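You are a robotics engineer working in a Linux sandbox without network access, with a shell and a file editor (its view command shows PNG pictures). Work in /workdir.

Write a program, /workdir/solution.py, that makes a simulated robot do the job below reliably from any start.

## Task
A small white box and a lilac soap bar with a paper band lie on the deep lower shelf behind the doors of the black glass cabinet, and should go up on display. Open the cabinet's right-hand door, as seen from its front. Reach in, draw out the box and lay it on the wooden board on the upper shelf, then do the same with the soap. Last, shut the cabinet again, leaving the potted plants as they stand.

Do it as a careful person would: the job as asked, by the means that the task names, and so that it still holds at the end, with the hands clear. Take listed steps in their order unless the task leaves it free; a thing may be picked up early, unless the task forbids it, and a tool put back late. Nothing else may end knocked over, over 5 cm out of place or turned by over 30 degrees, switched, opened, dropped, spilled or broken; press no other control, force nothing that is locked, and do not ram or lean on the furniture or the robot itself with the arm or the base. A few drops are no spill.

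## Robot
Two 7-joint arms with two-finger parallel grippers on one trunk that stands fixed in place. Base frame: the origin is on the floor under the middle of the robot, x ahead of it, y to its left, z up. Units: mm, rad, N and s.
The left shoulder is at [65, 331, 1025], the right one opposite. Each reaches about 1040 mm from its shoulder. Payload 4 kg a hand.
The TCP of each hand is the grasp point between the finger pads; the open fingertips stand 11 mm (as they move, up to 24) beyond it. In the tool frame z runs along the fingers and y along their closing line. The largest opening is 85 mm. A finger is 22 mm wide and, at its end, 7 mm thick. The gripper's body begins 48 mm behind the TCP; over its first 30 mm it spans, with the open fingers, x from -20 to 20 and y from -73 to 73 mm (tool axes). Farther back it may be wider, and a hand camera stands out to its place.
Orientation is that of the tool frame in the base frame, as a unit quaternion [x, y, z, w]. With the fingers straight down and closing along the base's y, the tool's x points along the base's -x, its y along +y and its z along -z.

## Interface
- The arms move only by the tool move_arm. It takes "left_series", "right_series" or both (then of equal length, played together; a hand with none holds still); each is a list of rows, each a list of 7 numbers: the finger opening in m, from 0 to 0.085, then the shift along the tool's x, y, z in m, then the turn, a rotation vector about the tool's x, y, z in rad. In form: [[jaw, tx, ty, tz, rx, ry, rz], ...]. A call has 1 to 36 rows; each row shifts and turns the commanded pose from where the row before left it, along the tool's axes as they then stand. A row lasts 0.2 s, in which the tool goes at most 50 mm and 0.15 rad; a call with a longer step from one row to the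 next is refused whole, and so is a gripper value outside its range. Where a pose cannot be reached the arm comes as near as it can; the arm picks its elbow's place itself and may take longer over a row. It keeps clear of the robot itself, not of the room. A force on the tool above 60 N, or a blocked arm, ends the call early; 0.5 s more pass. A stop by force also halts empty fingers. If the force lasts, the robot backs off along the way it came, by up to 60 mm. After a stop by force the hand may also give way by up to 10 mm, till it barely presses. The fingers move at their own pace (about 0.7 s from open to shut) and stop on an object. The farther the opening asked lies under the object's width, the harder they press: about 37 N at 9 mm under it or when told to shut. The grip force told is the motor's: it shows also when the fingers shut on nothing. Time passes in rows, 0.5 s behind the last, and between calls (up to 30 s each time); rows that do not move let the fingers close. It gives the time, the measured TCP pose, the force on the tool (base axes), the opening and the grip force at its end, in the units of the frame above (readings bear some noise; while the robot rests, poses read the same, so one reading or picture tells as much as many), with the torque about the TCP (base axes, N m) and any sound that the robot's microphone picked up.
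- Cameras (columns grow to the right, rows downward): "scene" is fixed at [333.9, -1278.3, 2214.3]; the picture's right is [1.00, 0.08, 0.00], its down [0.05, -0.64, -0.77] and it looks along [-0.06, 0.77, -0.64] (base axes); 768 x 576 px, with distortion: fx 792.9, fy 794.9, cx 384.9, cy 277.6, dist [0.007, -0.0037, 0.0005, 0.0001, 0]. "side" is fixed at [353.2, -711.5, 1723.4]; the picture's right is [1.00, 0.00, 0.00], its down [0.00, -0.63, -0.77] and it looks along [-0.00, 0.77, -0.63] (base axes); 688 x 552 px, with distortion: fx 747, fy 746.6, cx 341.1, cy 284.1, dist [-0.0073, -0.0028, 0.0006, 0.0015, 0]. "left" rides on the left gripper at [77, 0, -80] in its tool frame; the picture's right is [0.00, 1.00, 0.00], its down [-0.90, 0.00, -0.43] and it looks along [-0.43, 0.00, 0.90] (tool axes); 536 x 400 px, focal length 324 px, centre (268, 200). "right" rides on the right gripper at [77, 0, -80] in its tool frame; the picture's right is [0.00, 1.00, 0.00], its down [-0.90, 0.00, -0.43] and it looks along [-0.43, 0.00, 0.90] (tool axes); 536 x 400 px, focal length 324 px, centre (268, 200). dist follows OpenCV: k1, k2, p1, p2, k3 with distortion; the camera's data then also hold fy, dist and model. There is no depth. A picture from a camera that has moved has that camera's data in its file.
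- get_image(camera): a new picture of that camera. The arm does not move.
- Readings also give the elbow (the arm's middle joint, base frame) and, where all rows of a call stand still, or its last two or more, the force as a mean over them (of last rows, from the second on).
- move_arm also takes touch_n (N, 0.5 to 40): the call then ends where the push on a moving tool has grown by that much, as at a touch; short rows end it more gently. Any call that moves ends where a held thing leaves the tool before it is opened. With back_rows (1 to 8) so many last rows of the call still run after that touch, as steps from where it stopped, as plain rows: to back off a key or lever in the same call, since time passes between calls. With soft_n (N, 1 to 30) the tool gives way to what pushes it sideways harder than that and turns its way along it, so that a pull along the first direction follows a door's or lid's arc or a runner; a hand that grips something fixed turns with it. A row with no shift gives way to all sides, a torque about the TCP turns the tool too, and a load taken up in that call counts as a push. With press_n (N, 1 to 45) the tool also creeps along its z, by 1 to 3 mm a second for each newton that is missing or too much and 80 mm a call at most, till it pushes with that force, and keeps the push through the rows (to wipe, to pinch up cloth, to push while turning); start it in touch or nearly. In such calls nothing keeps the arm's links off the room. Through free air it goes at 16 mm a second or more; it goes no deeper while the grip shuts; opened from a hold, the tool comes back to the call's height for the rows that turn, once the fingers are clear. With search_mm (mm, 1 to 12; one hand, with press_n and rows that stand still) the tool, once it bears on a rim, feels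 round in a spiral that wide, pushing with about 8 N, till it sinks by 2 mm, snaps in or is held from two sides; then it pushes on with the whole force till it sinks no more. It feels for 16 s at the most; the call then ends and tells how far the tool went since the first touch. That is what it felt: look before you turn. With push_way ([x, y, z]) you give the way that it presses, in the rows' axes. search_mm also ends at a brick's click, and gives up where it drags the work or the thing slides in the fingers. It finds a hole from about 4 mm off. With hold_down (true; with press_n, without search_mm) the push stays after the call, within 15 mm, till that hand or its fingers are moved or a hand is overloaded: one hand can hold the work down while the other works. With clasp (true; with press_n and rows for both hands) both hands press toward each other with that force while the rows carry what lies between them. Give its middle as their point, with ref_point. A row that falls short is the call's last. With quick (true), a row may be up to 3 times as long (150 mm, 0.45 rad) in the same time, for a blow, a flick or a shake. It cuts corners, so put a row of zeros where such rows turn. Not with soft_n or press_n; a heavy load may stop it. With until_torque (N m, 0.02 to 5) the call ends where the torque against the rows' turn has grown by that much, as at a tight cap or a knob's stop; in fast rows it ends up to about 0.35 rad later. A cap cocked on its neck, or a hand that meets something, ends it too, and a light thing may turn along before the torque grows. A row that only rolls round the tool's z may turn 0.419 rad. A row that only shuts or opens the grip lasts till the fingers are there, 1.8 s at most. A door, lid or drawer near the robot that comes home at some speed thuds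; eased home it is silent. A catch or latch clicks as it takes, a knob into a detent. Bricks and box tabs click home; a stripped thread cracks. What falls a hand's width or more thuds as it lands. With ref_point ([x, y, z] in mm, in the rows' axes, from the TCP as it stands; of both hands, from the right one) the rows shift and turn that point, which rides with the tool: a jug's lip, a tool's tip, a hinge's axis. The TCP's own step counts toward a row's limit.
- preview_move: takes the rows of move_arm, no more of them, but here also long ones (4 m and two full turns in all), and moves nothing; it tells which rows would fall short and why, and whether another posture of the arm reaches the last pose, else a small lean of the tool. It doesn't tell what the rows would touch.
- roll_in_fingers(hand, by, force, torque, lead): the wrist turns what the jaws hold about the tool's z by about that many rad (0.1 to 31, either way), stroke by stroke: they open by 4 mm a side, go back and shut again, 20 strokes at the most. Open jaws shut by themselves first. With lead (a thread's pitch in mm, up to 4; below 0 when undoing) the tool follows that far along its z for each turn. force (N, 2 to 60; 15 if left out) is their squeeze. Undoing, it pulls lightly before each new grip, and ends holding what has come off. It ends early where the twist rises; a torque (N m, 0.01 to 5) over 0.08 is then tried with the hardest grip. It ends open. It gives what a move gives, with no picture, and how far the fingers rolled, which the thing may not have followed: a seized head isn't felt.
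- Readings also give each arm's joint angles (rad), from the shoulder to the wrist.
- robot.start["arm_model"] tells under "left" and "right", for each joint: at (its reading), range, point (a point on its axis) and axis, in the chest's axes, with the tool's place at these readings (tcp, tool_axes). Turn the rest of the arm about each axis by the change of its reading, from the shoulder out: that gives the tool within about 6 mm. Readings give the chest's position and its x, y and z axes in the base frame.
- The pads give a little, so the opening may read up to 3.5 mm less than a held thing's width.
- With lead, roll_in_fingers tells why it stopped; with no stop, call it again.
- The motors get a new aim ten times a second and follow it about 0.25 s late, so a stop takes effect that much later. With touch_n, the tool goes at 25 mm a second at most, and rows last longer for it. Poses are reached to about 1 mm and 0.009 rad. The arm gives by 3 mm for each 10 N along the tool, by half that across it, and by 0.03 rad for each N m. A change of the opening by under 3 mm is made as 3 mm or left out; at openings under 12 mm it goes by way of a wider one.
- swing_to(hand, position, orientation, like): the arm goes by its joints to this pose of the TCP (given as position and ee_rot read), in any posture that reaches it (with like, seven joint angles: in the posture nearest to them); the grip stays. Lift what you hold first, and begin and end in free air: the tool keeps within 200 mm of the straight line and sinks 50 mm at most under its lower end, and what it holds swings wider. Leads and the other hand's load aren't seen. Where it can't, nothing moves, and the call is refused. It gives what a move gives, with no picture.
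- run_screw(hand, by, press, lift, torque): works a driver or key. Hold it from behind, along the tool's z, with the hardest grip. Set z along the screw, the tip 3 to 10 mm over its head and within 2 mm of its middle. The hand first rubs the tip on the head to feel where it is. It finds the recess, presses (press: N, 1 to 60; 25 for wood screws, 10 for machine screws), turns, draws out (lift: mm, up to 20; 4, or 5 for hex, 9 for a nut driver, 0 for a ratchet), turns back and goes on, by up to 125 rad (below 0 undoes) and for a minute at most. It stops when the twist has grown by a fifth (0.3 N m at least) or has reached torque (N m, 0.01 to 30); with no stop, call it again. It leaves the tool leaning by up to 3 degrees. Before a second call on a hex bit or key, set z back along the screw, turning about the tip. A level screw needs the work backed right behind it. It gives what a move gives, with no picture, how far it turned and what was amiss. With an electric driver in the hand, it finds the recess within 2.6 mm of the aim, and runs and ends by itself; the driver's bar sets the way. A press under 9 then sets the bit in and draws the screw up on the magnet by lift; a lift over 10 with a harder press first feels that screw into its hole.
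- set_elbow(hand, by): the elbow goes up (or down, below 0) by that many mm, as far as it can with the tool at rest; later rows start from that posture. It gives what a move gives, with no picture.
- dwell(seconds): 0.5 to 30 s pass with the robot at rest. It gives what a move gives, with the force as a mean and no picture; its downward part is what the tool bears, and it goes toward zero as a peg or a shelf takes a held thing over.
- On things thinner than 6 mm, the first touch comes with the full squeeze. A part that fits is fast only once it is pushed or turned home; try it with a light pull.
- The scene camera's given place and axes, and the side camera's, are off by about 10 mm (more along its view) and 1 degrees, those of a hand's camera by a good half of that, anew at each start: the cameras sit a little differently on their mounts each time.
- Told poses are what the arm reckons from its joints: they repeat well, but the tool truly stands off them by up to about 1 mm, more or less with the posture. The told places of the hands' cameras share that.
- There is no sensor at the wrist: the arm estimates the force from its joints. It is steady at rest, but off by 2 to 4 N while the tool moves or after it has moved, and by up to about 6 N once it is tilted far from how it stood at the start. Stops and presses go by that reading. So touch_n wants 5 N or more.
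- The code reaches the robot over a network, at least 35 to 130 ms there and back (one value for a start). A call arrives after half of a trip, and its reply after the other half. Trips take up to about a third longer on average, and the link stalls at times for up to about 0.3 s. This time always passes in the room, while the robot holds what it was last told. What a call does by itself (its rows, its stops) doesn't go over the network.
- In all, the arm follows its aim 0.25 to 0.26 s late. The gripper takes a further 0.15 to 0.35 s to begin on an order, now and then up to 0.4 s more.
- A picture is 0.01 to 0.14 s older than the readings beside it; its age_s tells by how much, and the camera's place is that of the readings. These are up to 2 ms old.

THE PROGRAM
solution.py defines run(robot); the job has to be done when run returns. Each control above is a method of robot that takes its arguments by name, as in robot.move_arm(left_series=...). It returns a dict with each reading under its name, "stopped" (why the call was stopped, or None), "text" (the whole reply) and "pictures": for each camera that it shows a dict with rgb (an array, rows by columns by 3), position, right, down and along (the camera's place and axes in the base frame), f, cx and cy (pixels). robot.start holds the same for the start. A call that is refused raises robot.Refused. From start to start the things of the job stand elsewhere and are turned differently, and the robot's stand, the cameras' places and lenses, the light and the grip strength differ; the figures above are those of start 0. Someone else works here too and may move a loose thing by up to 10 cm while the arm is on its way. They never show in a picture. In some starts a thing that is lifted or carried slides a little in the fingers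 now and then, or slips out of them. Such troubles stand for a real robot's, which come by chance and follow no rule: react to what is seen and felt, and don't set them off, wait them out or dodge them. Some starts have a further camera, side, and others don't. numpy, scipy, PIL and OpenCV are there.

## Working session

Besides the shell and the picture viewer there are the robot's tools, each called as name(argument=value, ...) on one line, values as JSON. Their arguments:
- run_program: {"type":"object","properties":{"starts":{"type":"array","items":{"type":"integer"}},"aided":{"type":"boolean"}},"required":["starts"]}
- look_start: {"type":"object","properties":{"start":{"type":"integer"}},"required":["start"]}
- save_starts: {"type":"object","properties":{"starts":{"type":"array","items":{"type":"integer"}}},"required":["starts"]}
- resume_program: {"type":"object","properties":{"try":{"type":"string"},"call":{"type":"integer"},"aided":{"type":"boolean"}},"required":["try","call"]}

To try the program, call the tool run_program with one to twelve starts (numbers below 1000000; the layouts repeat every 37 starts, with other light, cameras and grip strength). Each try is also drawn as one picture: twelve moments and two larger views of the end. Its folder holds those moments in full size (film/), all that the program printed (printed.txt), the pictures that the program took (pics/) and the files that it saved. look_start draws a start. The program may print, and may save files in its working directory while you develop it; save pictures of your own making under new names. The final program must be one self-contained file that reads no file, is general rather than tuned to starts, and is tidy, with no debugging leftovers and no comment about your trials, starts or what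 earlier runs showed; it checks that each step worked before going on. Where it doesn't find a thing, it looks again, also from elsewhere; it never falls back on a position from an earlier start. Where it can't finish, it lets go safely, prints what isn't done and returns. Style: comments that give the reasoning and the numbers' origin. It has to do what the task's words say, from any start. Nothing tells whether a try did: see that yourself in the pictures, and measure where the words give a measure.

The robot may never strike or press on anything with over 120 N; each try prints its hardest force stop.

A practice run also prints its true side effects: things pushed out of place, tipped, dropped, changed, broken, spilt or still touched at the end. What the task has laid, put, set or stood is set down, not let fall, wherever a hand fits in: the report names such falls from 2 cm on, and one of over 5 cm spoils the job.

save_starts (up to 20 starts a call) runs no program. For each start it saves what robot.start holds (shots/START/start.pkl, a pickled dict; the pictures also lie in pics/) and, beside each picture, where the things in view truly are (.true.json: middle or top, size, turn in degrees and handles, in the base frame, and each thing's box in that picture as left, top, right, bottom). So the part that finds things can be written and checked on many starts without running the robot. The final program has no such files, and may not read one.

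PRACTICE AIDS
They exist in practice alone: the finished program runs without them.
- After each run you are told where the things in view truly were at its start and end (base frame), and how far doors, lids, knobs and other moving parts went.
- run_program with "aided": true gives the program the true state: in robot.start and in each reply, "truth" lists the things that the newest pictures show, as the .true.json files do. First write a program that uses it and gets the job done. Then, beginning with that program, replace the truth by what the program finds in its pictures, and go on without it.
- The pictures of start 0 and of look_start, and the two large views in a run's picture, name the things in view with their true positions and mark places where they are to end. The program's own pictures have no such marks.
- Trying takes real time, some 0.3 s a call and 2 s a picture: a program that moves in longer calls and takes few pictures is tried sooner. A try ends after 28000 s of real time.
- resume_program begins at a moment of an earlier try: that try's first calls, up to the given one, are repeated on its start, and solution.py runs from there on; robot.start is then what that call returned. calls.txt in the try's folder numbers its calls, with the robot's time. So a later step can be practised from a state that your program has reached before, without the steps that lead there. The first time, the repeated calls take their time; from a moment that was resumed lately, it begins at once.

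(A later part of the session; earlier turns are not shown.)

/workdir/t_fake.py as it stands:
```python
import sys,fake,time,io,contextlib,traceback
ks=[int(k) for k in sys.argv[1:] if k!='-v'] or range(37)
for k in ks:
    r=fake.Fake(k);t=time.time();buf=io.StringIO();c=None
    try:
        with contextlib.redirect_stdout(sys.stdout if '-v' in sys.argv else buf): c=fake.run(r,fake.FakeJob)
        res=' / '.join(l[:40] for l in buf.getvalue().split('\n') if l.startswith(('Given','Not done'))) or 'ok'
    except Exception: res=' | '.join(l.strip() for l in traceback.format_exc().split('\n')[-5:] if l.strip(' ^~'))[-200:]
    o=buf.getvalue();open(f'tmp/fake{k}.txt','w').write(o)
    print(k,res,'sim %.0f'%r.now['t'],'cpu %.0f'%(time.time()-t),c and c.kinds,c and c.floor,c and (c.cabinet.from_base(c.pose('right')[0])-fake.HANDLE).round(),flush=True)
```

```bash
cd /workdir && wc -l p*.py devjob.py fake.py t_fake.py && cat p1_kin.py p2_world.py
```

```text
   202 p1_kin.py
   126 p2_world.py
   121 p3_plan.py
   189 p4_body.py
   325 p5_sight.py
   226 p6_door.py
   137 p7_things.py
   410 p8_shelf.py
    45 devjob.py
    83 fake.py
    10 t_fake.py
  1874 total
import numpy as np
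from scipy.spatial.transform import Rotation


def unit(v):
    v = np.asarray(v, float)
    return v / np.linalg.norm(v, axis=-1, keepdims=True)


def turn(rotvec):
    return Rotation.from_rotvec(rotvec).as_matrix()


def about_z(angle):
    c, s = np.cos(angle), np.sin(angle)
    return np.array([[c, -s, 0.0], [s, c, 0.0], [0.0, 0.0, 1.0]])


def tool_axes(z, x):
    """Tool frame (columns x, y, z) with the fingers along z and the camera toward x."""
    z = unit(z)
    x = unit(np.asarray(x, float) - z * np.dot(x, z))
    return np.stack([x, np.cross(z, x), z], axis=1)


def aimed(heading, pitch, up=1.0):
    """Tool frames with a level closing line; the camera rides above (up = 1) or below (up = -1) the fingers."""
    heading, pitch, up = np.broadcast_arrays(heading, pitch, up)
    z = np.stack([np.cos(heading) * np.cos(pitch), np.sin(heading) * np.cos(pitch), -np.sin(pitch)], axis=-1)
    y = np.stack([np.sin(heading), -np.cos(heading), 0.0 * heading], axis=-1) * up[..., None]
    return np.stack([np.cross(y, z), y, z], axis=-1)


def level(heading):
    return np.stack([np.cos(heading), np.sin(heading), 0.0 * heading], axis=-1)


def straight(start, end, step=20.0):
    """Tool poses from one pose (left out) to another, or to several, at most step mm or step / 400 rad apart."""
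    rotvec = Rotation.from_matrix(start[1].T @ end[1]).as_rotvec()
    count = int(max(np.linalg.norm(end[0] - start[0], axis=-1).max(), 400 * np.linalg.norm(rotvec, axis=-1).max()) / step) + 1
    share = np.arange(1, count + 1)[:, None] / count
    turns = share * rotvec[..., None, :]
    return start[0] + share * (end[0] - start[0])[..., None, :], start[1] @ turn(turns.reshape(-1, 3)).reshape(turns.shape + (3,))


def wrap(angle, period=2 * np.pi):
    return (angle + period / 2) % period - period / 2


HAND_BALLS = [(0, 0, -128, 42), (0, 0, -100, 41), (0, 18, -72, 28), (0, -18, -72, 28),
              (77, 0, -80, 24), (52, 0, -100, 14), (-45, 0, -95, 26), (-45, 0, -115, 22),
              (55, 22, -162, 22), (55, -22, -162, 22), (72, 28, -162, 18), (72, -28, -162, 18), (72, 0, -162, 18)]
WRIST_BALLS = [(0, 0, -169, 42), (0, 0, -203, 41), (0, 0, -237, 43), (0, 0, -271, 45), (0, 0, -309.5, 54)]


def tip_reach(opening):
    return np.sqrt(57.0 ** 2 - (opening / 2 - 6.5) ** 2) - 33.2


def finger_points(opening):
    """Points (..., n, 3) on the edges of the last 40 mm of both fingers, in the tool frame."""
    x, side, outer, back = (a.ravel() for a in np.meshgrid([-11, 11], [-1, 1], [0, 1], np.arange(0, 41, 5.0)))
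    opening = np.asarray(opening, float)[..., None]
    y = side * (opening / 2 + outer * (7 + 0.3 * np.maximum(back - 6, 0)))
    return np.stack([x + 0 * y, y, tip_reach(opening) - back], axis=-1)


def finger_balls(opening):
    half, reach = opening / 2, tip_reach(opening)
    balls = []
    for side in (-1, 1):
        for x in (-6, 6):
            balls.append((x, side * (half + 3.5), reach - 5, 6))
            balls.append((x, side * (half + 3.5), reach - 16, 7))
        balls.append((0, side * (half + 9), reach - 32, 15))
        balls.append((0, side * (half + 14), reach - 52, 20))
        balls.append((0, side * (half * 0.5 + 32), -66, 22))
    return balls


class Arm:
    def __init__(self, start, hand):
        model = start["arm_model"][hand]
        points, axes = np.array(model["point"], float), unit(model["axis"])
        tcp, tool = np.array(model["tcp"], float), np.array(model["tool_axes"], float).T
        for i in range(7):
            back = turn(-axes[i] * model["at"][i])
            points[i + 1:] = (points[i + 1:] - points[i]) @ back.T + points[i]
            axes[i + 1:] = axes[i + 1:] @ back.T
            tcp, tool = back @ (tcp - points[i]) + points[i], back @ tool
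        chest = np.array(start["chest position"], float)
        self.hand, self.points, self.axes = hand, points + chest, axes
        self.tcp, self.tool = tcp + chest, Rotation.from_matrix(tool).as_matrix()
        self.low, self.high = (np.array(model["range"]) + [0.05, -0.05]).T
        self.easy_low, self.easy_high = self.low + 0.22, self.high - 0.22
        self.skew = np.array([np.cross(np.eye(3), a) for a in axes])
        self.shoulder = np.r_[self.points[0, :2], self.points[1, 2]]
        self.wrist_back = np.linalg.norm(self.tcp - self.points[5])
        p, up = self.points, np.array([0.0, 0.0, 1.0])
        side = np.array([0.0, np.sign(p[2, 1] - p[1, 1]), 0.0])
        balls = [(0, p[0] - up * d, 52) for d in (120, 70, 20)]
        balls += [(1, p[0] + up * d, 50) for d in (30, 80)]
        for link, joint, radius, half in ((2, 1, 50, 24), (3, 3, 50, 26), (5, 5, 40, 16)):
            balls += [(link, p[joint] + side * s * half, radius) for s in (-1, 1)]
        balls += [(2 + (d >= 0), p[2] + up * d + side * abs(d) / 7, 52) for d in (-155, -105, -55, 0, 55, 105, 155)]
        balls += [(4, p[4] + up * d - side * s, r) for d, s, r in
                  ((-155, 18, 51), (-110, 11, 49), (-70, 5, 46), (-35, 0, 42), (0, 0, 40), (35, 0, 42), (68, 0, 44))]
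        balls += [(6, p[5] + up * d, r) for d, r in ((38, 45), (72, 43), (106, 41), (140, 42))]
        self.ball_link = np.array([b[0] for b in balls])
        self.ball_at = np.array([b[1] for b in balls])
        self.ball_radius = np.array([b[2] for b in balls], float)

    def links(self, q):
        """Turn and shift of the links 0..7 against the stretched arm, for joint angles q (n, 7)."""
        q = np.atleast_2d(q)
        rot, shift = np.empty((len(q), 8, 3, 3)), np.empty((len(q), 8, 3))
        rot[:, 0], shift[:, 0] = np.eye(3), 0.0
        sin, cos = np.sin(q)[:, :, None, None], np.cos(q)[:, :, None, None]
        steps = np.eye(3) + sin * self.skew + (1 - cos) * (self.skew @ self.skew)
        for i in range(7):
            rot[:, i + 1] = rot[:, i] @ steps[:, i]
            shift[:, i + 1] = shift[:, i] + (rot[:, i] - rot[:, i + 1]) @ self.points[i]
        return rot, shift

    def pose(self, q):
        rot, shift = self.links(q)
        position, axes = rot[:, 7] @ self.tcp + shift[:, 7], rot[:, 7] @ self.tool
        return (position, axes) if np.ndim(q) > 1 else (position[0], axes[0])

    def jacobian(self, q):
        rot, shift = self.links(q)
        position, tool = rot[:, 7] @ self.tcp + shift[:, 7], rot[:, 7] @ self.tool
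        axes = np.einsum("nkij,kj->nki", rot[:, :7], self.axes)
        points = np.einsum("nkij,kj->nki", rot[:, :7], self.points) + shift[:, :7]
        rows = np.concatenate([np.cross(axes, position[:, None] - points), 300 * axes], axis=2)
        return position, tool, rows.transpose(0, 2, 1)

    def easy(self, q):
        return np.all((q > self.easy_low) & (q < self.easy_high), axis=-1)

    def elbow(self, q):
        rot, shift = self.links(q)
        return rot[:, 3] @ self.points[3] + shift[:, 3]

    def refine(self, q, position, axes, rounds=5):
        q = np.array(np.atleast_2d(q), float)
        for i in range(rounds + 1):
            at, tool, jac = self.jacobian(q)
            miss = np.concatenate([position - at, 150 * np.cross(tool, np.broadcast_to(axes, tool.shape), axis=1).sum(axis=2)], axis=1)
            if i == rounds or np.abs(miss).max() < 0.1:
                break
            step = jac.transpose(0, 2, 1) @ np.linalg.solve(jac @ jac.transpose(0, 2, 1) + 9 * np.eye(6), miss[:, :, None])
            q += np.clip(step[:, :, 0], -0.3, 0.3)
        good = (np.linalg.norm(miss, axis=1) < 0.5) & (np.einsum("nij,nij->n", tool, np.broadcast_to(axes, tool.shape)) > 2.9)
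        return q, good & np.all((q >= self.low) & (q <= self.high), axis=1)

    def track(self, q, positions, axes):
        """Postures (n, steps, 7) that arms starting at q (n, 7) take along tool poses, and whether they follow."""
        path, follows = [], []
        for k in range(positions.shape[-2]):
            q, good = self.refine(q, positions[..., k, :], axes[..., k, :, :], 3)
            path.append(q)
            follows.append(good)
        return np.stack(path, axis=1), np.stack(follows, axis=1)

    def postures(self, position, axes, count=36):
        """All postures (n, 7) for a tool pose: the elbow goes round the shoulder-wrist line in count steps."""
        upper, fore = self.points[3, 2] - self.points[1, 2], self.points[5, 2] - self.points[3, 2]
        line = position - axes[:, 2] * self.wrist_back - self.shoulder
        span = np.linalg.norm(line)
        bend = (span ** 2 - upper ** 2 - fore ** 2) / (2 * upper * fore)
        if not np.cos(self.high[3]) < bend < np.cos(0.2):
            return np.empty((0, 7))
        bend, line = np.arccos(bend), line / span
        lean = np.arctan2(fore * np.sin(bend), upper + fore * np.cos(bend))
        ring = tool_axes(line, [0.01, 0.0, 1.0])
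        swivel = np.arange(count)[:, None] * 2 * np.pi / count
        out = np.cos(swivel) * ring[:, 0] + np.sin(swivel) * ring[:, 1]
        z = np.cos(lean) * line + np.sin(lean) * out
        x = np.sin(lean) * line - np.cos(lean) * out
        upper_rot = np.stack([x, np.cross(z, x), z], axis=2)
        wrist_rot = (upper_rot @ turn([0, bend, 0])).transpose(0, 2, 1) @ axes @ self.tool.T

        def euler(m, flip):
            return np.stack([np.arctan2(flip * m[:, 1, 2], flip * m[:, 0, 2]), flip * np.arccos(np.clip(m[:, 2, 2], -1, 1)),
                             np.arctan2(flip * m[:, 2, 1], -flip * m[:, 2, 0])], axis=1)

        q = np.concatenate([np.c_[euler(upper_rot, a), np.full(count, bend), euler(wrist_rot, b)]
                            for a in (1, -1) for b in (1, -1)]) * np.sign(self.axes.sum(axis=1))
        q = q[np.all((q > self.low - 0.05) & (q < self.high + 0.05), axis=1)]
        if not len(q):
            return q
        q, good = self.refine(q, position, axes)
        return q[good]

    def balls(self, q, hand_balls):
        rot, shift = self.links(q)
        arm = np.einsum("nkij,kj->nki", rot[:, self.ball_link], self.ball_at) + shift[:, self.ball_link]
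        local = hand_balls[:, :3] @ self.tool.T + self.tcp
        hand = local @ rot[:, 7].transpose(0, 2, 1) + shift[:, 7, None]
        return np.concatenate([arm, hand], axis=1), np.r_[self.ball_radius, hand_balls[:, 3]]
from p1_kin import *

LOWER, UPPER, BOARD_TOP = 743.0, 1049.0, 1063.0
HANDLE = np.array([-30.0, 324.0, 1058.0])

CABINET = np.array([
    [(3, -28, 710), (420, 700, 743)],
    [(3, -28, 0), (420, 700, 230)],
    [(3, -28, 0), (38, 2, 743)],
    [(3, 670, 0), (38, 700, 743)],
    [(3, -28, 743), (420, 0, 1423)],
    [(400, -28, 743), (420, 700, 1423)],
    [(-2, -30, 1351), (425, 702, 1423)],
    [(44, 0, 1041), (400, 672, 1049)],
    [(52, 60, 1031), (84, 672, 1049)],
    [(-4, 336, 743), (15, 700, 1351)],
    [(0, 420, 470), (10, 645, 715)],
    [(3, 672, 743), (420, 700, 1423)],
    [(80, 303, 743), (240, 700, 855)],
    [(240, 390, 743), (400, 700, 870)],
    [(140, 290, 1049), (400, 700, 1170)],
    [(60, 400, 1049), (140, 700, 1170)],
], float)
FAR_HANDLE = np.array([[(-36, 342, 995), (0, 354, 1121)]], float)
ROOM = np.array([
    [(-2000, 900, 0), (500, 1200, 2500)],
    [(10, 785, 0), (500, 1200, 2500)],
    [(-2000, 500, 0), (-790, 1000, 1100)],
    [(-260, -520, 0), (130, -140, 830)],
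    [(-620, 700, 1560), (-360, 1000, 2500)],
    [(-2000, -900, 0), (-980, 500, 2500)],
], float)
MONSTERA = np.array([
    [(-400, 100, 1690), (400, 700, 2200)],
    [(-170, 210, 1490), (60, 390, 1690)],
    [(0, 100, 1423), (400, 560, 1690)],
], float)
DOOR = np.array([[(-4, 0, 743), (15, 336, 1351)]], float)
NEAR_HANDLE = np.array([[(-36, 318, 995), (0, 330, 1121)]], float)
TRUNK = np.array([
    [(-92, -452, 685), (172, 452, 741)],
    [(-100, -100, 0), (100, 100, 700)],
    [(-85, -35, 740), (-15, 35, 1500)],
    [(-100, -110, 1460), (75, 110, 1640)],
], float)


class Frame:
    def __init__(self, x, y, yaw):
        self.origin, self.yaw, self.rot = np.array([x, y, 0.0]), yaw, about_z(yaw)

    def to_base(self, points):
        return np.asarray(points, float) @ self.rot.T + self.origin

    def from_base(self, points):
        return (np.asarray(points, float) - self.origin) @ self.rot

    def turned(self, angle, at=(0.0, 0.0, 0.0)):
        return Frame(*self.to_base(at)[:2], self.yaw + angle)


def box_distance(points, boxes):
    points, boxes = points.astype(np.float32), boxes.astype(np.float32)
    middle, half = boxes.mean(axis=1), (boxes[:, 1] - boxes[:, 0]) / 2
    outside, inside = 0.0, -np.inf
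    for k in range(3):
        gap = np.abs(points[..., k] - middle[:, k].reshape((-1,) + (1,) * (points.ndim - 1))) - half[:, k].reshape((-1,) + (1,) * (points.ndim - 1))
        outside, inside = outside + np.maximum(gap, 0) ** 2, np.maximum(inside, gap)
    return (np.sqrt(outside) + np.minimum(inside, 0)).min(axis=0)


def block_distance(points, centre, yaw, size):
    """Distance of points (..., n, 3) from level blocks (...), below zero inside."""
    x, y, z = np.moveaxis(points - centre[..., None, :], -1, 0)
    cos, sin = np.cos(yaw)[..., None], np.sin(yaw)[..., None]
    gaps = np.abs([cos * x + sin * y, cos * y - sin * x, z]) - size.reshape((3,) + (1,) * x.ndim) / 2
    return (np.linalg.norm(np.maximum(gaps, 0), axis=0) + np.minimum(gaps.max(axis=0), 0)).min(axis=-1)


def outline(centre, yaw, size):
    """Points (..., 16, 3) round level blocks, at half height."""
    ring = np.array([(x, y) for x in np.linspace(-1, 1, 5) for y in np.linspace(-1, 1, 5) if max(abs(x), abs(y)) == 1]) * size[:2] / 2
    return centre[..., None, :] + ring[:, :1] * level(yaw)[..., None, :] + ring[:, 1:] * level(yaw + np.pi / 2)[..., None, :]


def ball_distance(a, radius_a, b, radius_b):
    squared = (a * a).sum(-1)[..., :, None] + (b * b).sum(-1)[..., None, :] - 2 * a @ np.swapaxes(b, -1, -2)
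    return (np.sqrt(np.maximum(squared, 0)) - radius_a[:, None] - radius_b).min(axis=(-1, -2))


class Space:
    """The room that one arm has, with everything else standing still."""

    def __init__(self, arm, solids, other_balls, opening=85.0, load=(), touchable=()):
        self.arm, self.solids, self.other, self.touchable = arm, solids, other_balls, touchable
        self.hand = np.array(HAND_BALLS + finger_balls(opening) + list(load), float)
        self.body_count = len(arm.ball_link) + len(HAND_BALLS)
        links = np.r_[arm.ball_link, np.full(len(self.hand), 7)]
        self.moving, self.far, self.near = links >= 2, links >= 5, links <= 2
        self.near[np.flatnonzero(links == 3)[2:4]] = True
        self.hand_only, self.fore = links == 7, np.flatnonzero(links == 4)[:4]

    def bar_way(self, q, ahead):
        """Something unknown has stopped the arm at q on its way to ahead: fence off all that lies just before it."""
        (at, next_at), radius = self.arm.balls(np.array([q, ahead]), self.hand)
        fence = at + unit(next_at - at + 1e-9) * (radius[:, None] + 4)
        outside = np.all(np.linalg.norm(fence[:, None] - at, axis=2) > radius, axis=1)
        fence = fence[outside & (np.linalg.norm(next_at - at, axis=1) > 2)]
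        self.other = np.vstack([self.other[0], fence]), np.r_[self.other[1], np.zeros(len(fence))]

    def clearance(self, q):
        q = np.atleast_2d(q)
        if q.ndim > 2 or not len(q):
            return self.clearance(q.reshape(-1, 7)).reshape(q.shape[:-1]) if q.size else np.empty(q.shape[:-1])
        if len(q) > 400:
            return np.concatenate([self.clearance(q[i:i + 400]) for i in range(0, len(q), 400)])
        at, radius = self.arm.balls(q, self.hand)
        moving, size = at[:, self.moving], radius[self.moving]
        room = (box_distance(moving, TRUNK) - size).min(axis=1)
        for frame, boxes in self.solids:
            room = np.minimum(room, (box_distance(frame.from_base(moving), boxes) - size).min(axis=1))
        for frame, boxes in self.touchable:
            body = slice(5, self.body_count)
            room = np.minimum(room, (box_distance(frame.from_base(at[:, body]), boxes) - radius[body]).min(axis=1))
        room = np.minimum(room, ball_distance(moving, size, *self.other))
        return np.minimum(room, ball_distance(at[:, self.far], radius[self.far], at[:, self.near], radius[self.near]))
```

```bash
cd /workdir && cat p3_plan.py p4_body.py
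```

```text
from p2_world import *

# How far (mm) the arm's outer parts go, roughly, for one rad of each joint.
LEVER = np.array([600.0, 700.0, 450.0, 550.0, 300.0, 330.0, 200.0])
ELBOW_CALL = 700.0


def sweep(a, b):
    return np.linalg.norm((b - a) * LEVER, axis=-1)


def sweeps(a, b):
    a, b = a * LEVER, b * LEVER
    return np.sqrt(np.maximum((a * a).sum(1)[:, None] + (b * b).sum(1) - 2 * a @ b.T, 0))


def room_asked(q, ends, ends_room, margin):
    """A path keeps its margin, but for a funnel round an end that has less."""
    way = sweeps(q, ends)
    return np.minimum(margin, np.maximum(ends_room - 3.0 + 0.06 * way, np.minimum(ends_room - 3.0 + 0.15 * way, 3.0)).min(axis=1))


class Tree:
    def __init__(self, roots, costs):
        self.q, self.cost = np.array(roots), np.array(costs, float)
        self.parent, self.by_elbow = np.full(len(roots), -1), np.zeros(len(roots), bool)

    def add(self, node, line, by_elbow):
        count = len(self.q)
        length = np.cumsum(sweep(np.vstack([self.q[node], line[:-1]]), line))
        self.cost = np.r_[self.cost, self.cost[node] + length + ELBOW_CALL * (by_elbow and not self.by_elbow[node])]
        self.q, self.by_elbow = np.vstack([self.q, line]), np.r_[self.by_elbow, np.full(len(line), by_elbow)]
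        self.parent = np.r_[self.parent, node, count + np.arange(len(line) - 1)]
        return len(self.q) - 1

    def branch(self, node):
        nodes = [node]
        while self.parent[nodes[-1]] >= 0:
            nodes.append(self.parent[nodes[-1]])
        return nodes


class Search:
    def __init__(self, space, start, goals, margin, rng, costs=None, loose=False):
        self.space, self.arm, self.margin, self.rng = space, space.arm, margin, rng
        self.trees = Tree([start], [0.0]), Tree(goals, np.zeros(len(goals)) if costs is None else costs)
        self.ends = np.vstack([start, goals])
        self.ends_room = space.clearance(self.ends)
        self.low, self.high = (self.arm.low, self.arm.high) if loose else (self.arm.easy_low, self.arm.easy_high)
        self.weakest = min(12.0 if loose else 30.0, 0.8 * np.linalg.svd(self.arm.jacobian(start)[2][0])[1][5])

    def grow(self, tree, nodes, aims, by_elbow, steps):
        nodes, alive = np.array(nodes), np.arange(len(nodes))
        arrived, lines, q = np.zeros(len(nodes), bool), [[] for _ in nodes], tree.q[nodes]
        for _ in range(0, steps, 6):
            if not len(alive):
                break
            block, sound, moving = [q], [], []
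            for _ in range(6):
                _, strength, ways = np.linalg.svd(self.arm.jacobian(q)[2])
                gap = aims[alive] - q
                idle = ways[:, 6] * (ways[:, 6] * gap).sum(axis=1, keepdims=True)
                step = idle if by_elbow else gap - idle
                size = sweep(0, step)
                q = q + step * np.minimum(1, 26 / (size[:, None] + 1e-9))
                easy = ((q > self.low) | (step > 0)) & ((q < self.high) | (step < 0))
                block.append(q)
                sound.append(easy.all(axis=1) & (strength[:, 5] > self.weakest))
                moving.append(size > 5)
            block, sound, moving = np.stack(block, axis=1), np.stack(sound, axis=1), np.stack(moving, axis=1)
            if by_elbow:
                moves = np.diff(self.arm.elbow(block.reshape(-1, 7)).reshape(len(alive), 7, 3), axis=1)
                sound &= np.abs(moves[..., 2]) > 0.22 * np.linalg.norm(moves, axis=2)
            good = np.logical_and.accumulate(sound & moving, axis=1)
            if good.any():
                states = block[:, 1:][good]
                good[good] = self.space.clearance(states) >= room_asked(states, self.ends, self.ends_room, self.margin)
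            for k, count in enumerate(np.logical_and.accumulate(good, axis=1).sum(axis=1)):
                lines[alive[k]].extend(block[k, 1:count + 1])
                arrived[alive[k]] = count < 6 and not moving[k, count]
            alive, q = alive[good.all(axis=1)], q[good.all(axis=1)]
        for k, line in enumerate(lines):
            if len(line) > by_elbow:
                nodes[k] = tree.add(nodes[k], np.array(line), by_elbow)
        return nodes, arrived

    def join(self, side, nodes, targets):
        tree, other = self.trees[side], self.trees[1 - side]
        joins = []
        for by_elbow in (False, True, False):
            nodes, arrived = self.grow(tree, nodes, other.q[targets], by_elbow, 150)
            gaps = sweeps(tree.q[nodes], other.q) if len(nodes) else np.empty((0, 1))
            met = gaps.min(axis=1) < 35
            for node, gap in zip(nodes[met], gaps[met]):
                pair = node, int(np.argmin(gap))
                joins.append((tree.cost[pair[0]] + other.cost[pair[1]],) + (pair[::-1] if side else pair))
            nodes, targets = nodes[arrived & ~met], targets[arrived & ~met]
        return joins

    def run(self, rounds):
        first, goals = self.trees[0].q[0], self.trees[1]
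        distance = sweep(goals.q, first) + goals.cost
        near = np.argsort(distance * self.rng.uniform(1, 1.4, len(distance)))[:20]
        joins = self.join(0, np.zeros(len(near), int), near)
        for i in range(rounds):
            if joins and min(joins)[0] < (1.2 + 0.02 * i) * distance.min() + 20 * i + 100:
                break
            side = i % 2
            tree, other = self.trees[side], self.trees[1 - side]
            aims = tree.q[self.rng.integers(len(tree.q), size=24)] + self.rng.normal(size=(24, 7)) * self.rng.uniform(40, 300, (24, 1)) / LEVER
            aims[::4] = self.rng.uniform(self.low, self.high, (6, 7))
            aims = np.clip(aims, self.low, self.high)
            nodes = np.argmin(sweeps(aims, tree.q) + 0.3 * tree.cost, axis=1)
            nodes = np.r_[self.grow(tree, nodes[:18], aims[:18], False, 18)[0], self.grow(tree, nodes[18:], aims[18:], True, 18)[0]]
            joins += self.join(side, nodes, np.argmin(sweeps(tree.q[nodes], other.q) + self.rng.uniform(0.1, 0.9, (24, 1)) * other.cost, axis=1))
        self.rounds = i
        if not joins:
            return None
        (ahead, behind), (self.cost, a, b) = self.trees, min(joins)
        a, b = ahead.branch(a)[::-1], behind.branch(b)
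        return np.vstack([ahead.q[a], behind.q[b]]), np.r_[ahead.by_elbow[a], False, behind.by_elbow[b[:-1]]]
from p3_plan import *


class Stuck(Exception):
    pass


class Dropped(Exception):
    pass


def thinned(count, most):
    """At most so many numbers below count: the first ones all, the later ones ever more sparsely."""
    return np.unique(np.geomspace(1, count, most).astype(int) - 1) if count else np.zeros(0, int)


class Body:
    def __init__(self, robot):
        self.robot, self.now, self.rng = robot, robot.start, np.random.default_rng(1)
        self.arms = {hand: Arm(robot.start, hand) for hand in ("left", "right")}
        self.jaw = {hand: float(min(85.0, self.width(hand))) for hand in self.arms}
        self.aim = {hand: self.pose(hand) for hand in self.arms}
        self.held, self.stops = None, 0
        self.log = []  #DEV

    def joints(self, hand):
        return np.array(self.now[hand + "_joint angles"], float)

    def pose(self, hand):
        return np.array(self.now[hand + "_position"], float), Rotation.from_quat(self.now[hand + "_ee_rot"]).as_matrix()

    def force(self, hand):
        return np.array(self.now[hand + "_ft_force"], float)

    def width(self, hand):
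        return self.now[hand + "_width"]

    def squeeze(self, hand):
        return self.now[hand + "_grasp_force"]

    def balls(self, hand, q=None):
        q = self.joints(hand) if q is None else q
        at, radius = self.arms[hand].balls(q, np.array(HAND_BALLS + finger_balls(self.jaw[hand]), float))
        return at.reshape(-1, 3), np.tile(radius, len(at))

    def send(self, hand, positions, axes, loaded=False, **options):
        """One call through tool poses; tells why it was stopped, or None."""
        at, tool = self.aim[hand]
        at, tool = np.vstack([at, positions]), np.concatenate([[tool], axes])
        shifts = np.einsum("nji,nj->ni", tool[:-1], np.diff(at, axis=0)) / 1000
        turns = Rotation.from_matrix(tool[:-1].transpose(0, 2, 1) @ tool[1:]).as_rotvec()
        rows = np.c_[np.full(len(shifts), self.jaw[hand] / 1000), shifts, turns]
        before = self.joints(hand)  #DEV
        self.now = self.robot.move_arm(**{hand + "_series": rows.tolist()}, **options)
        self.log.append((hand, before, positions, axes, self.joints(hand), self.now["stopped"], self.pose(hand)))  #DEV
        if self.now["stopped"]: print("STOPPED", self.now["stopped"], self.force(hand))  #DEV
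        here, turned = self.pose(hand)
        astray = np.linalg.norm(here - at[-1]) > 2.0 or Rotation.from_matrix(turned.T @ tool[-1]).magnitude() > 0.015
        self.aim[hand] = (here, turned) if self.now["stopped"] or astray and not loaded else (at[-1], tool[-1])
        if self.held and hand == self.held.hand and not self.holds(hand, self.held.width):
            raise Dropped
        return self.now["stopped"]

    def holds(self, hand, width):
        return self.squeeze(hand) > 3 and width - 4 < self.width(hand) < width + 8

    def glide(self, hand, positions, axes, step=20.0, **options):
        """Straight lines through tool poses, step mm in a row."""
        poses = [self.aim[hand]] + list(zip(positions, axes))
        at, tool = map(np.concatenate, zip(*(straight(a, b, step) for a, b in zip(poses, poses[1:]))))
        for i in range(0, len(at), 36):
            if self.send(hand, at[i:i + 36], tool[i:i + 36], **options):
                break
        return self.now["stopped"]

    def shift(self, hand, by, step=20.0, **options):
        return self.glide(hand, [self.aim[hand][0] + by], [self.aim[hand][1]], step, **options)

    def grip(self, hand, opening):
        self.jaw[hand] = float(opening)
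        self.now = self.robot.move_arm(**{hand + "_series": [[self.jaw[hand] / 1000] + [0.0] * 6]})
        return self.width(hand)

    def paced(self, space, line):
        """Postures, one for each row, along a line of postures: slow in tight places and round corners."""
        at, tool = space.arm.pose(line)
        steps = np.diff(line, axis=0)
        turns = Rotation.from_matrix(tool[:-1].transpose(0, 2, 1) @ tool[1:]).magnitude()
        ways = unit(steps * LEVER + 1e-9)
        corners = np.arccos(np.clip((ways[1:] * ways[:-1]).sum(axis=1), -1, 1))
        rows = np.max([np.linalg.norm(np.diff(at, axis=0), axis=1) / np.clip(space.clearance(line[1:]) + 8, 20, 42),
                       turns / 0.115, np.abs(steps).max(axis=1) / 0.14], axis=0)
        rows = np.r_[0, np.cumsum(rows + 0.4 * (np.r_[corners, 0] + np.r_[0, corners]))]
        marks = np.linspace(0, rows[-1], int(rows[-1]) + 2)[1:]
        return np.stack([np.interp(marks, rows, line[:, i]) for i in range(7)], axis=1)

    def back_off(self, space, line):
        """After a stop on a line of postures: go back by three rows, and keep later paths off the spot."""
        arm, here = space.arm, self.joints(space.arm.hand)
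        self.stops += 1
        if self.stops > 6:
            raise Stuck("the arms keep being stopped")
        row = int(np.argmin(sweep(line, here)))
        space.bar_way(here, line[min(row + 2, len(line) - 1)])
        self.glide(arm.hand, *arm.pose(line[row::-1][:4]), 30)

    def follow(self, space, path, by_elbow):
        """Go along a planned path; False where the arm has left it."""
        arm, hand = space.arm, space.arm.hand
        for part in np.split(np.arange(1, len(path)), np.flatnonzero(np.diff(by_elbow[1:])) + 1):
            if by_elbow[part[0]]:
                rise = arm.elbow(path[part[-1]])[0, 2] - arm.elbow(self.joints(hand))[0, 2]
                self.now = self.robot.set_elbow(hand=hand, by=float(rise + 2.5 * np.sign(rise)))
                print("   elbow %.0f miss %.0f" % (rise, sweep(self.joints(hand), path[part[-1]])))  #DEV
                if sweep(self.joints(hand), path[part[-1]]) > 60:
                    return False
                continue
            rows = self.paced(space, path[part[0] - 1:part[-1] + 1])
            while len(rows):
                count = 24 if arm.easy(np.vstack([self.joints(hand), rows[:24]])).all() else 5
                line = np.vstack([self.joints(hand), rows[:count]])
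                if self.glide(hand, *arm.pose(line[1:]), 49):
                    self.back_off(space, line)
                    return False
                if sweep(self.joints(hand), rows[:count][-1]) > 60:
                    print("   rows", len(rows[:count]), "miss %.0f" % sweep(self.joints(hand), rows[:count][-1]), (self.joints(hand) - rows[:count][-1]).round(2), self.joints(hand).round(2))  #DEV
                    return False
                rows = rows[count:]
        return True

    def search(self, space, goals, costs, margin):
        free = space.clearance(goals) > -3
        if not free.any():
            return None
        goals, costs = goals[free], None if costs is None else costs[free]
        for share, rounds, loose in ((1.0, 100, False), (0.7, 150, False), (0.7, 300, False), (0.5, 600, True)):
            search = Search(space, self.joints(space.arm.hand), goals, margin * share, self.rng, costs, loose)
            plan = search.run(rounds)
            if plan:
                print("  path", space.arm.hand, "share", share, "rounds", search.rounds, "cost %.0f" % search.cost, "t %.1f" % self.now["t"])  #DEV
                return plan
            print("  no path", space.arm.hand, "share", share, "goals", len(goals), "ends", search.ends_room[:6].round())  #DEV
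        return None

    def travel(self, space, goals, costs=None, margin=30.0):
        """Bring an arm to one of the postures; gives its number, or None where no way is found."""
        for _ in range(8):
            plan = self.search(space, goals, costs, margin)
            if plan is None:
                break
            if self.follow(space, *plan):
                return int(np.argmin(sweep(goals, plan[0][-1])))
        return None

    def able(self, space, q, positions, axes, room):
        """Which postures q (n, 7) can go through the tool poses, off their joint limits and with so much room."""
        if not len(q):
            return np.zeros(0, bool)
        path, follows = space.arm.track(q, positions, axes)
        good = (follows & space.arm.easy(path)).all(axis=1)
        good[good] = (space.clearance(path[good]) >= room).all(axis=1)
        return good

    def entries(self, space, positions, axes, room):
        """Postures at the first of the tool poses from which the arm can go through the rest."""
        q = space.arm.postures(positions[0], axes[0], 48)
        return q[self.able(space, q, positions, axes, room)]

    def reach(self, space, positions, axes, work=None, room=8.0, margin=22.0):
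        """Bring the tool to the beginning of one of several strokes (n, poses), the earlier the better.

        Gives its number, or None. A straight line is taken where it will do."""
        if not len(positions):
            return None
        arm, hand, work = space.arm, space.arm.hand, work or space
        here = self.joints(hand)
        lines, follows = arm.track(np.tile(here, (len(positions), 1)), *straight(arm.pose(here), (positions[:, 0], axes[:, 0]), 12))
        for k in np.flatnonzero((follows & arm.easy(lines)).all(axis=1) & self.able(work, lines[:, -1], positions, axes, room)):
            line = np.vstack([here, lines[k]])
            rooms = space.clearance(line)
            if np.all(rooms >= room_asked(line, line[[0, -1]], rooms[[0, -1]], 0.7 * margin)):
                if self.follow(space, line, np.zeros(len(line), bool)):
                    return k
                break
        tried = thinned(len(positions), 24)
        goals = [self.entries(work, positions[k], axes[k], room) for k in tried]
        rank = np.repeat(np.arange(len(goals)), [len(q) for q in goals])
        k = self.travel(space, np.concatenate(goals), 300.0 * rank / len(goals), margin)
        return None if k is None else tried[rank[k]]
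```

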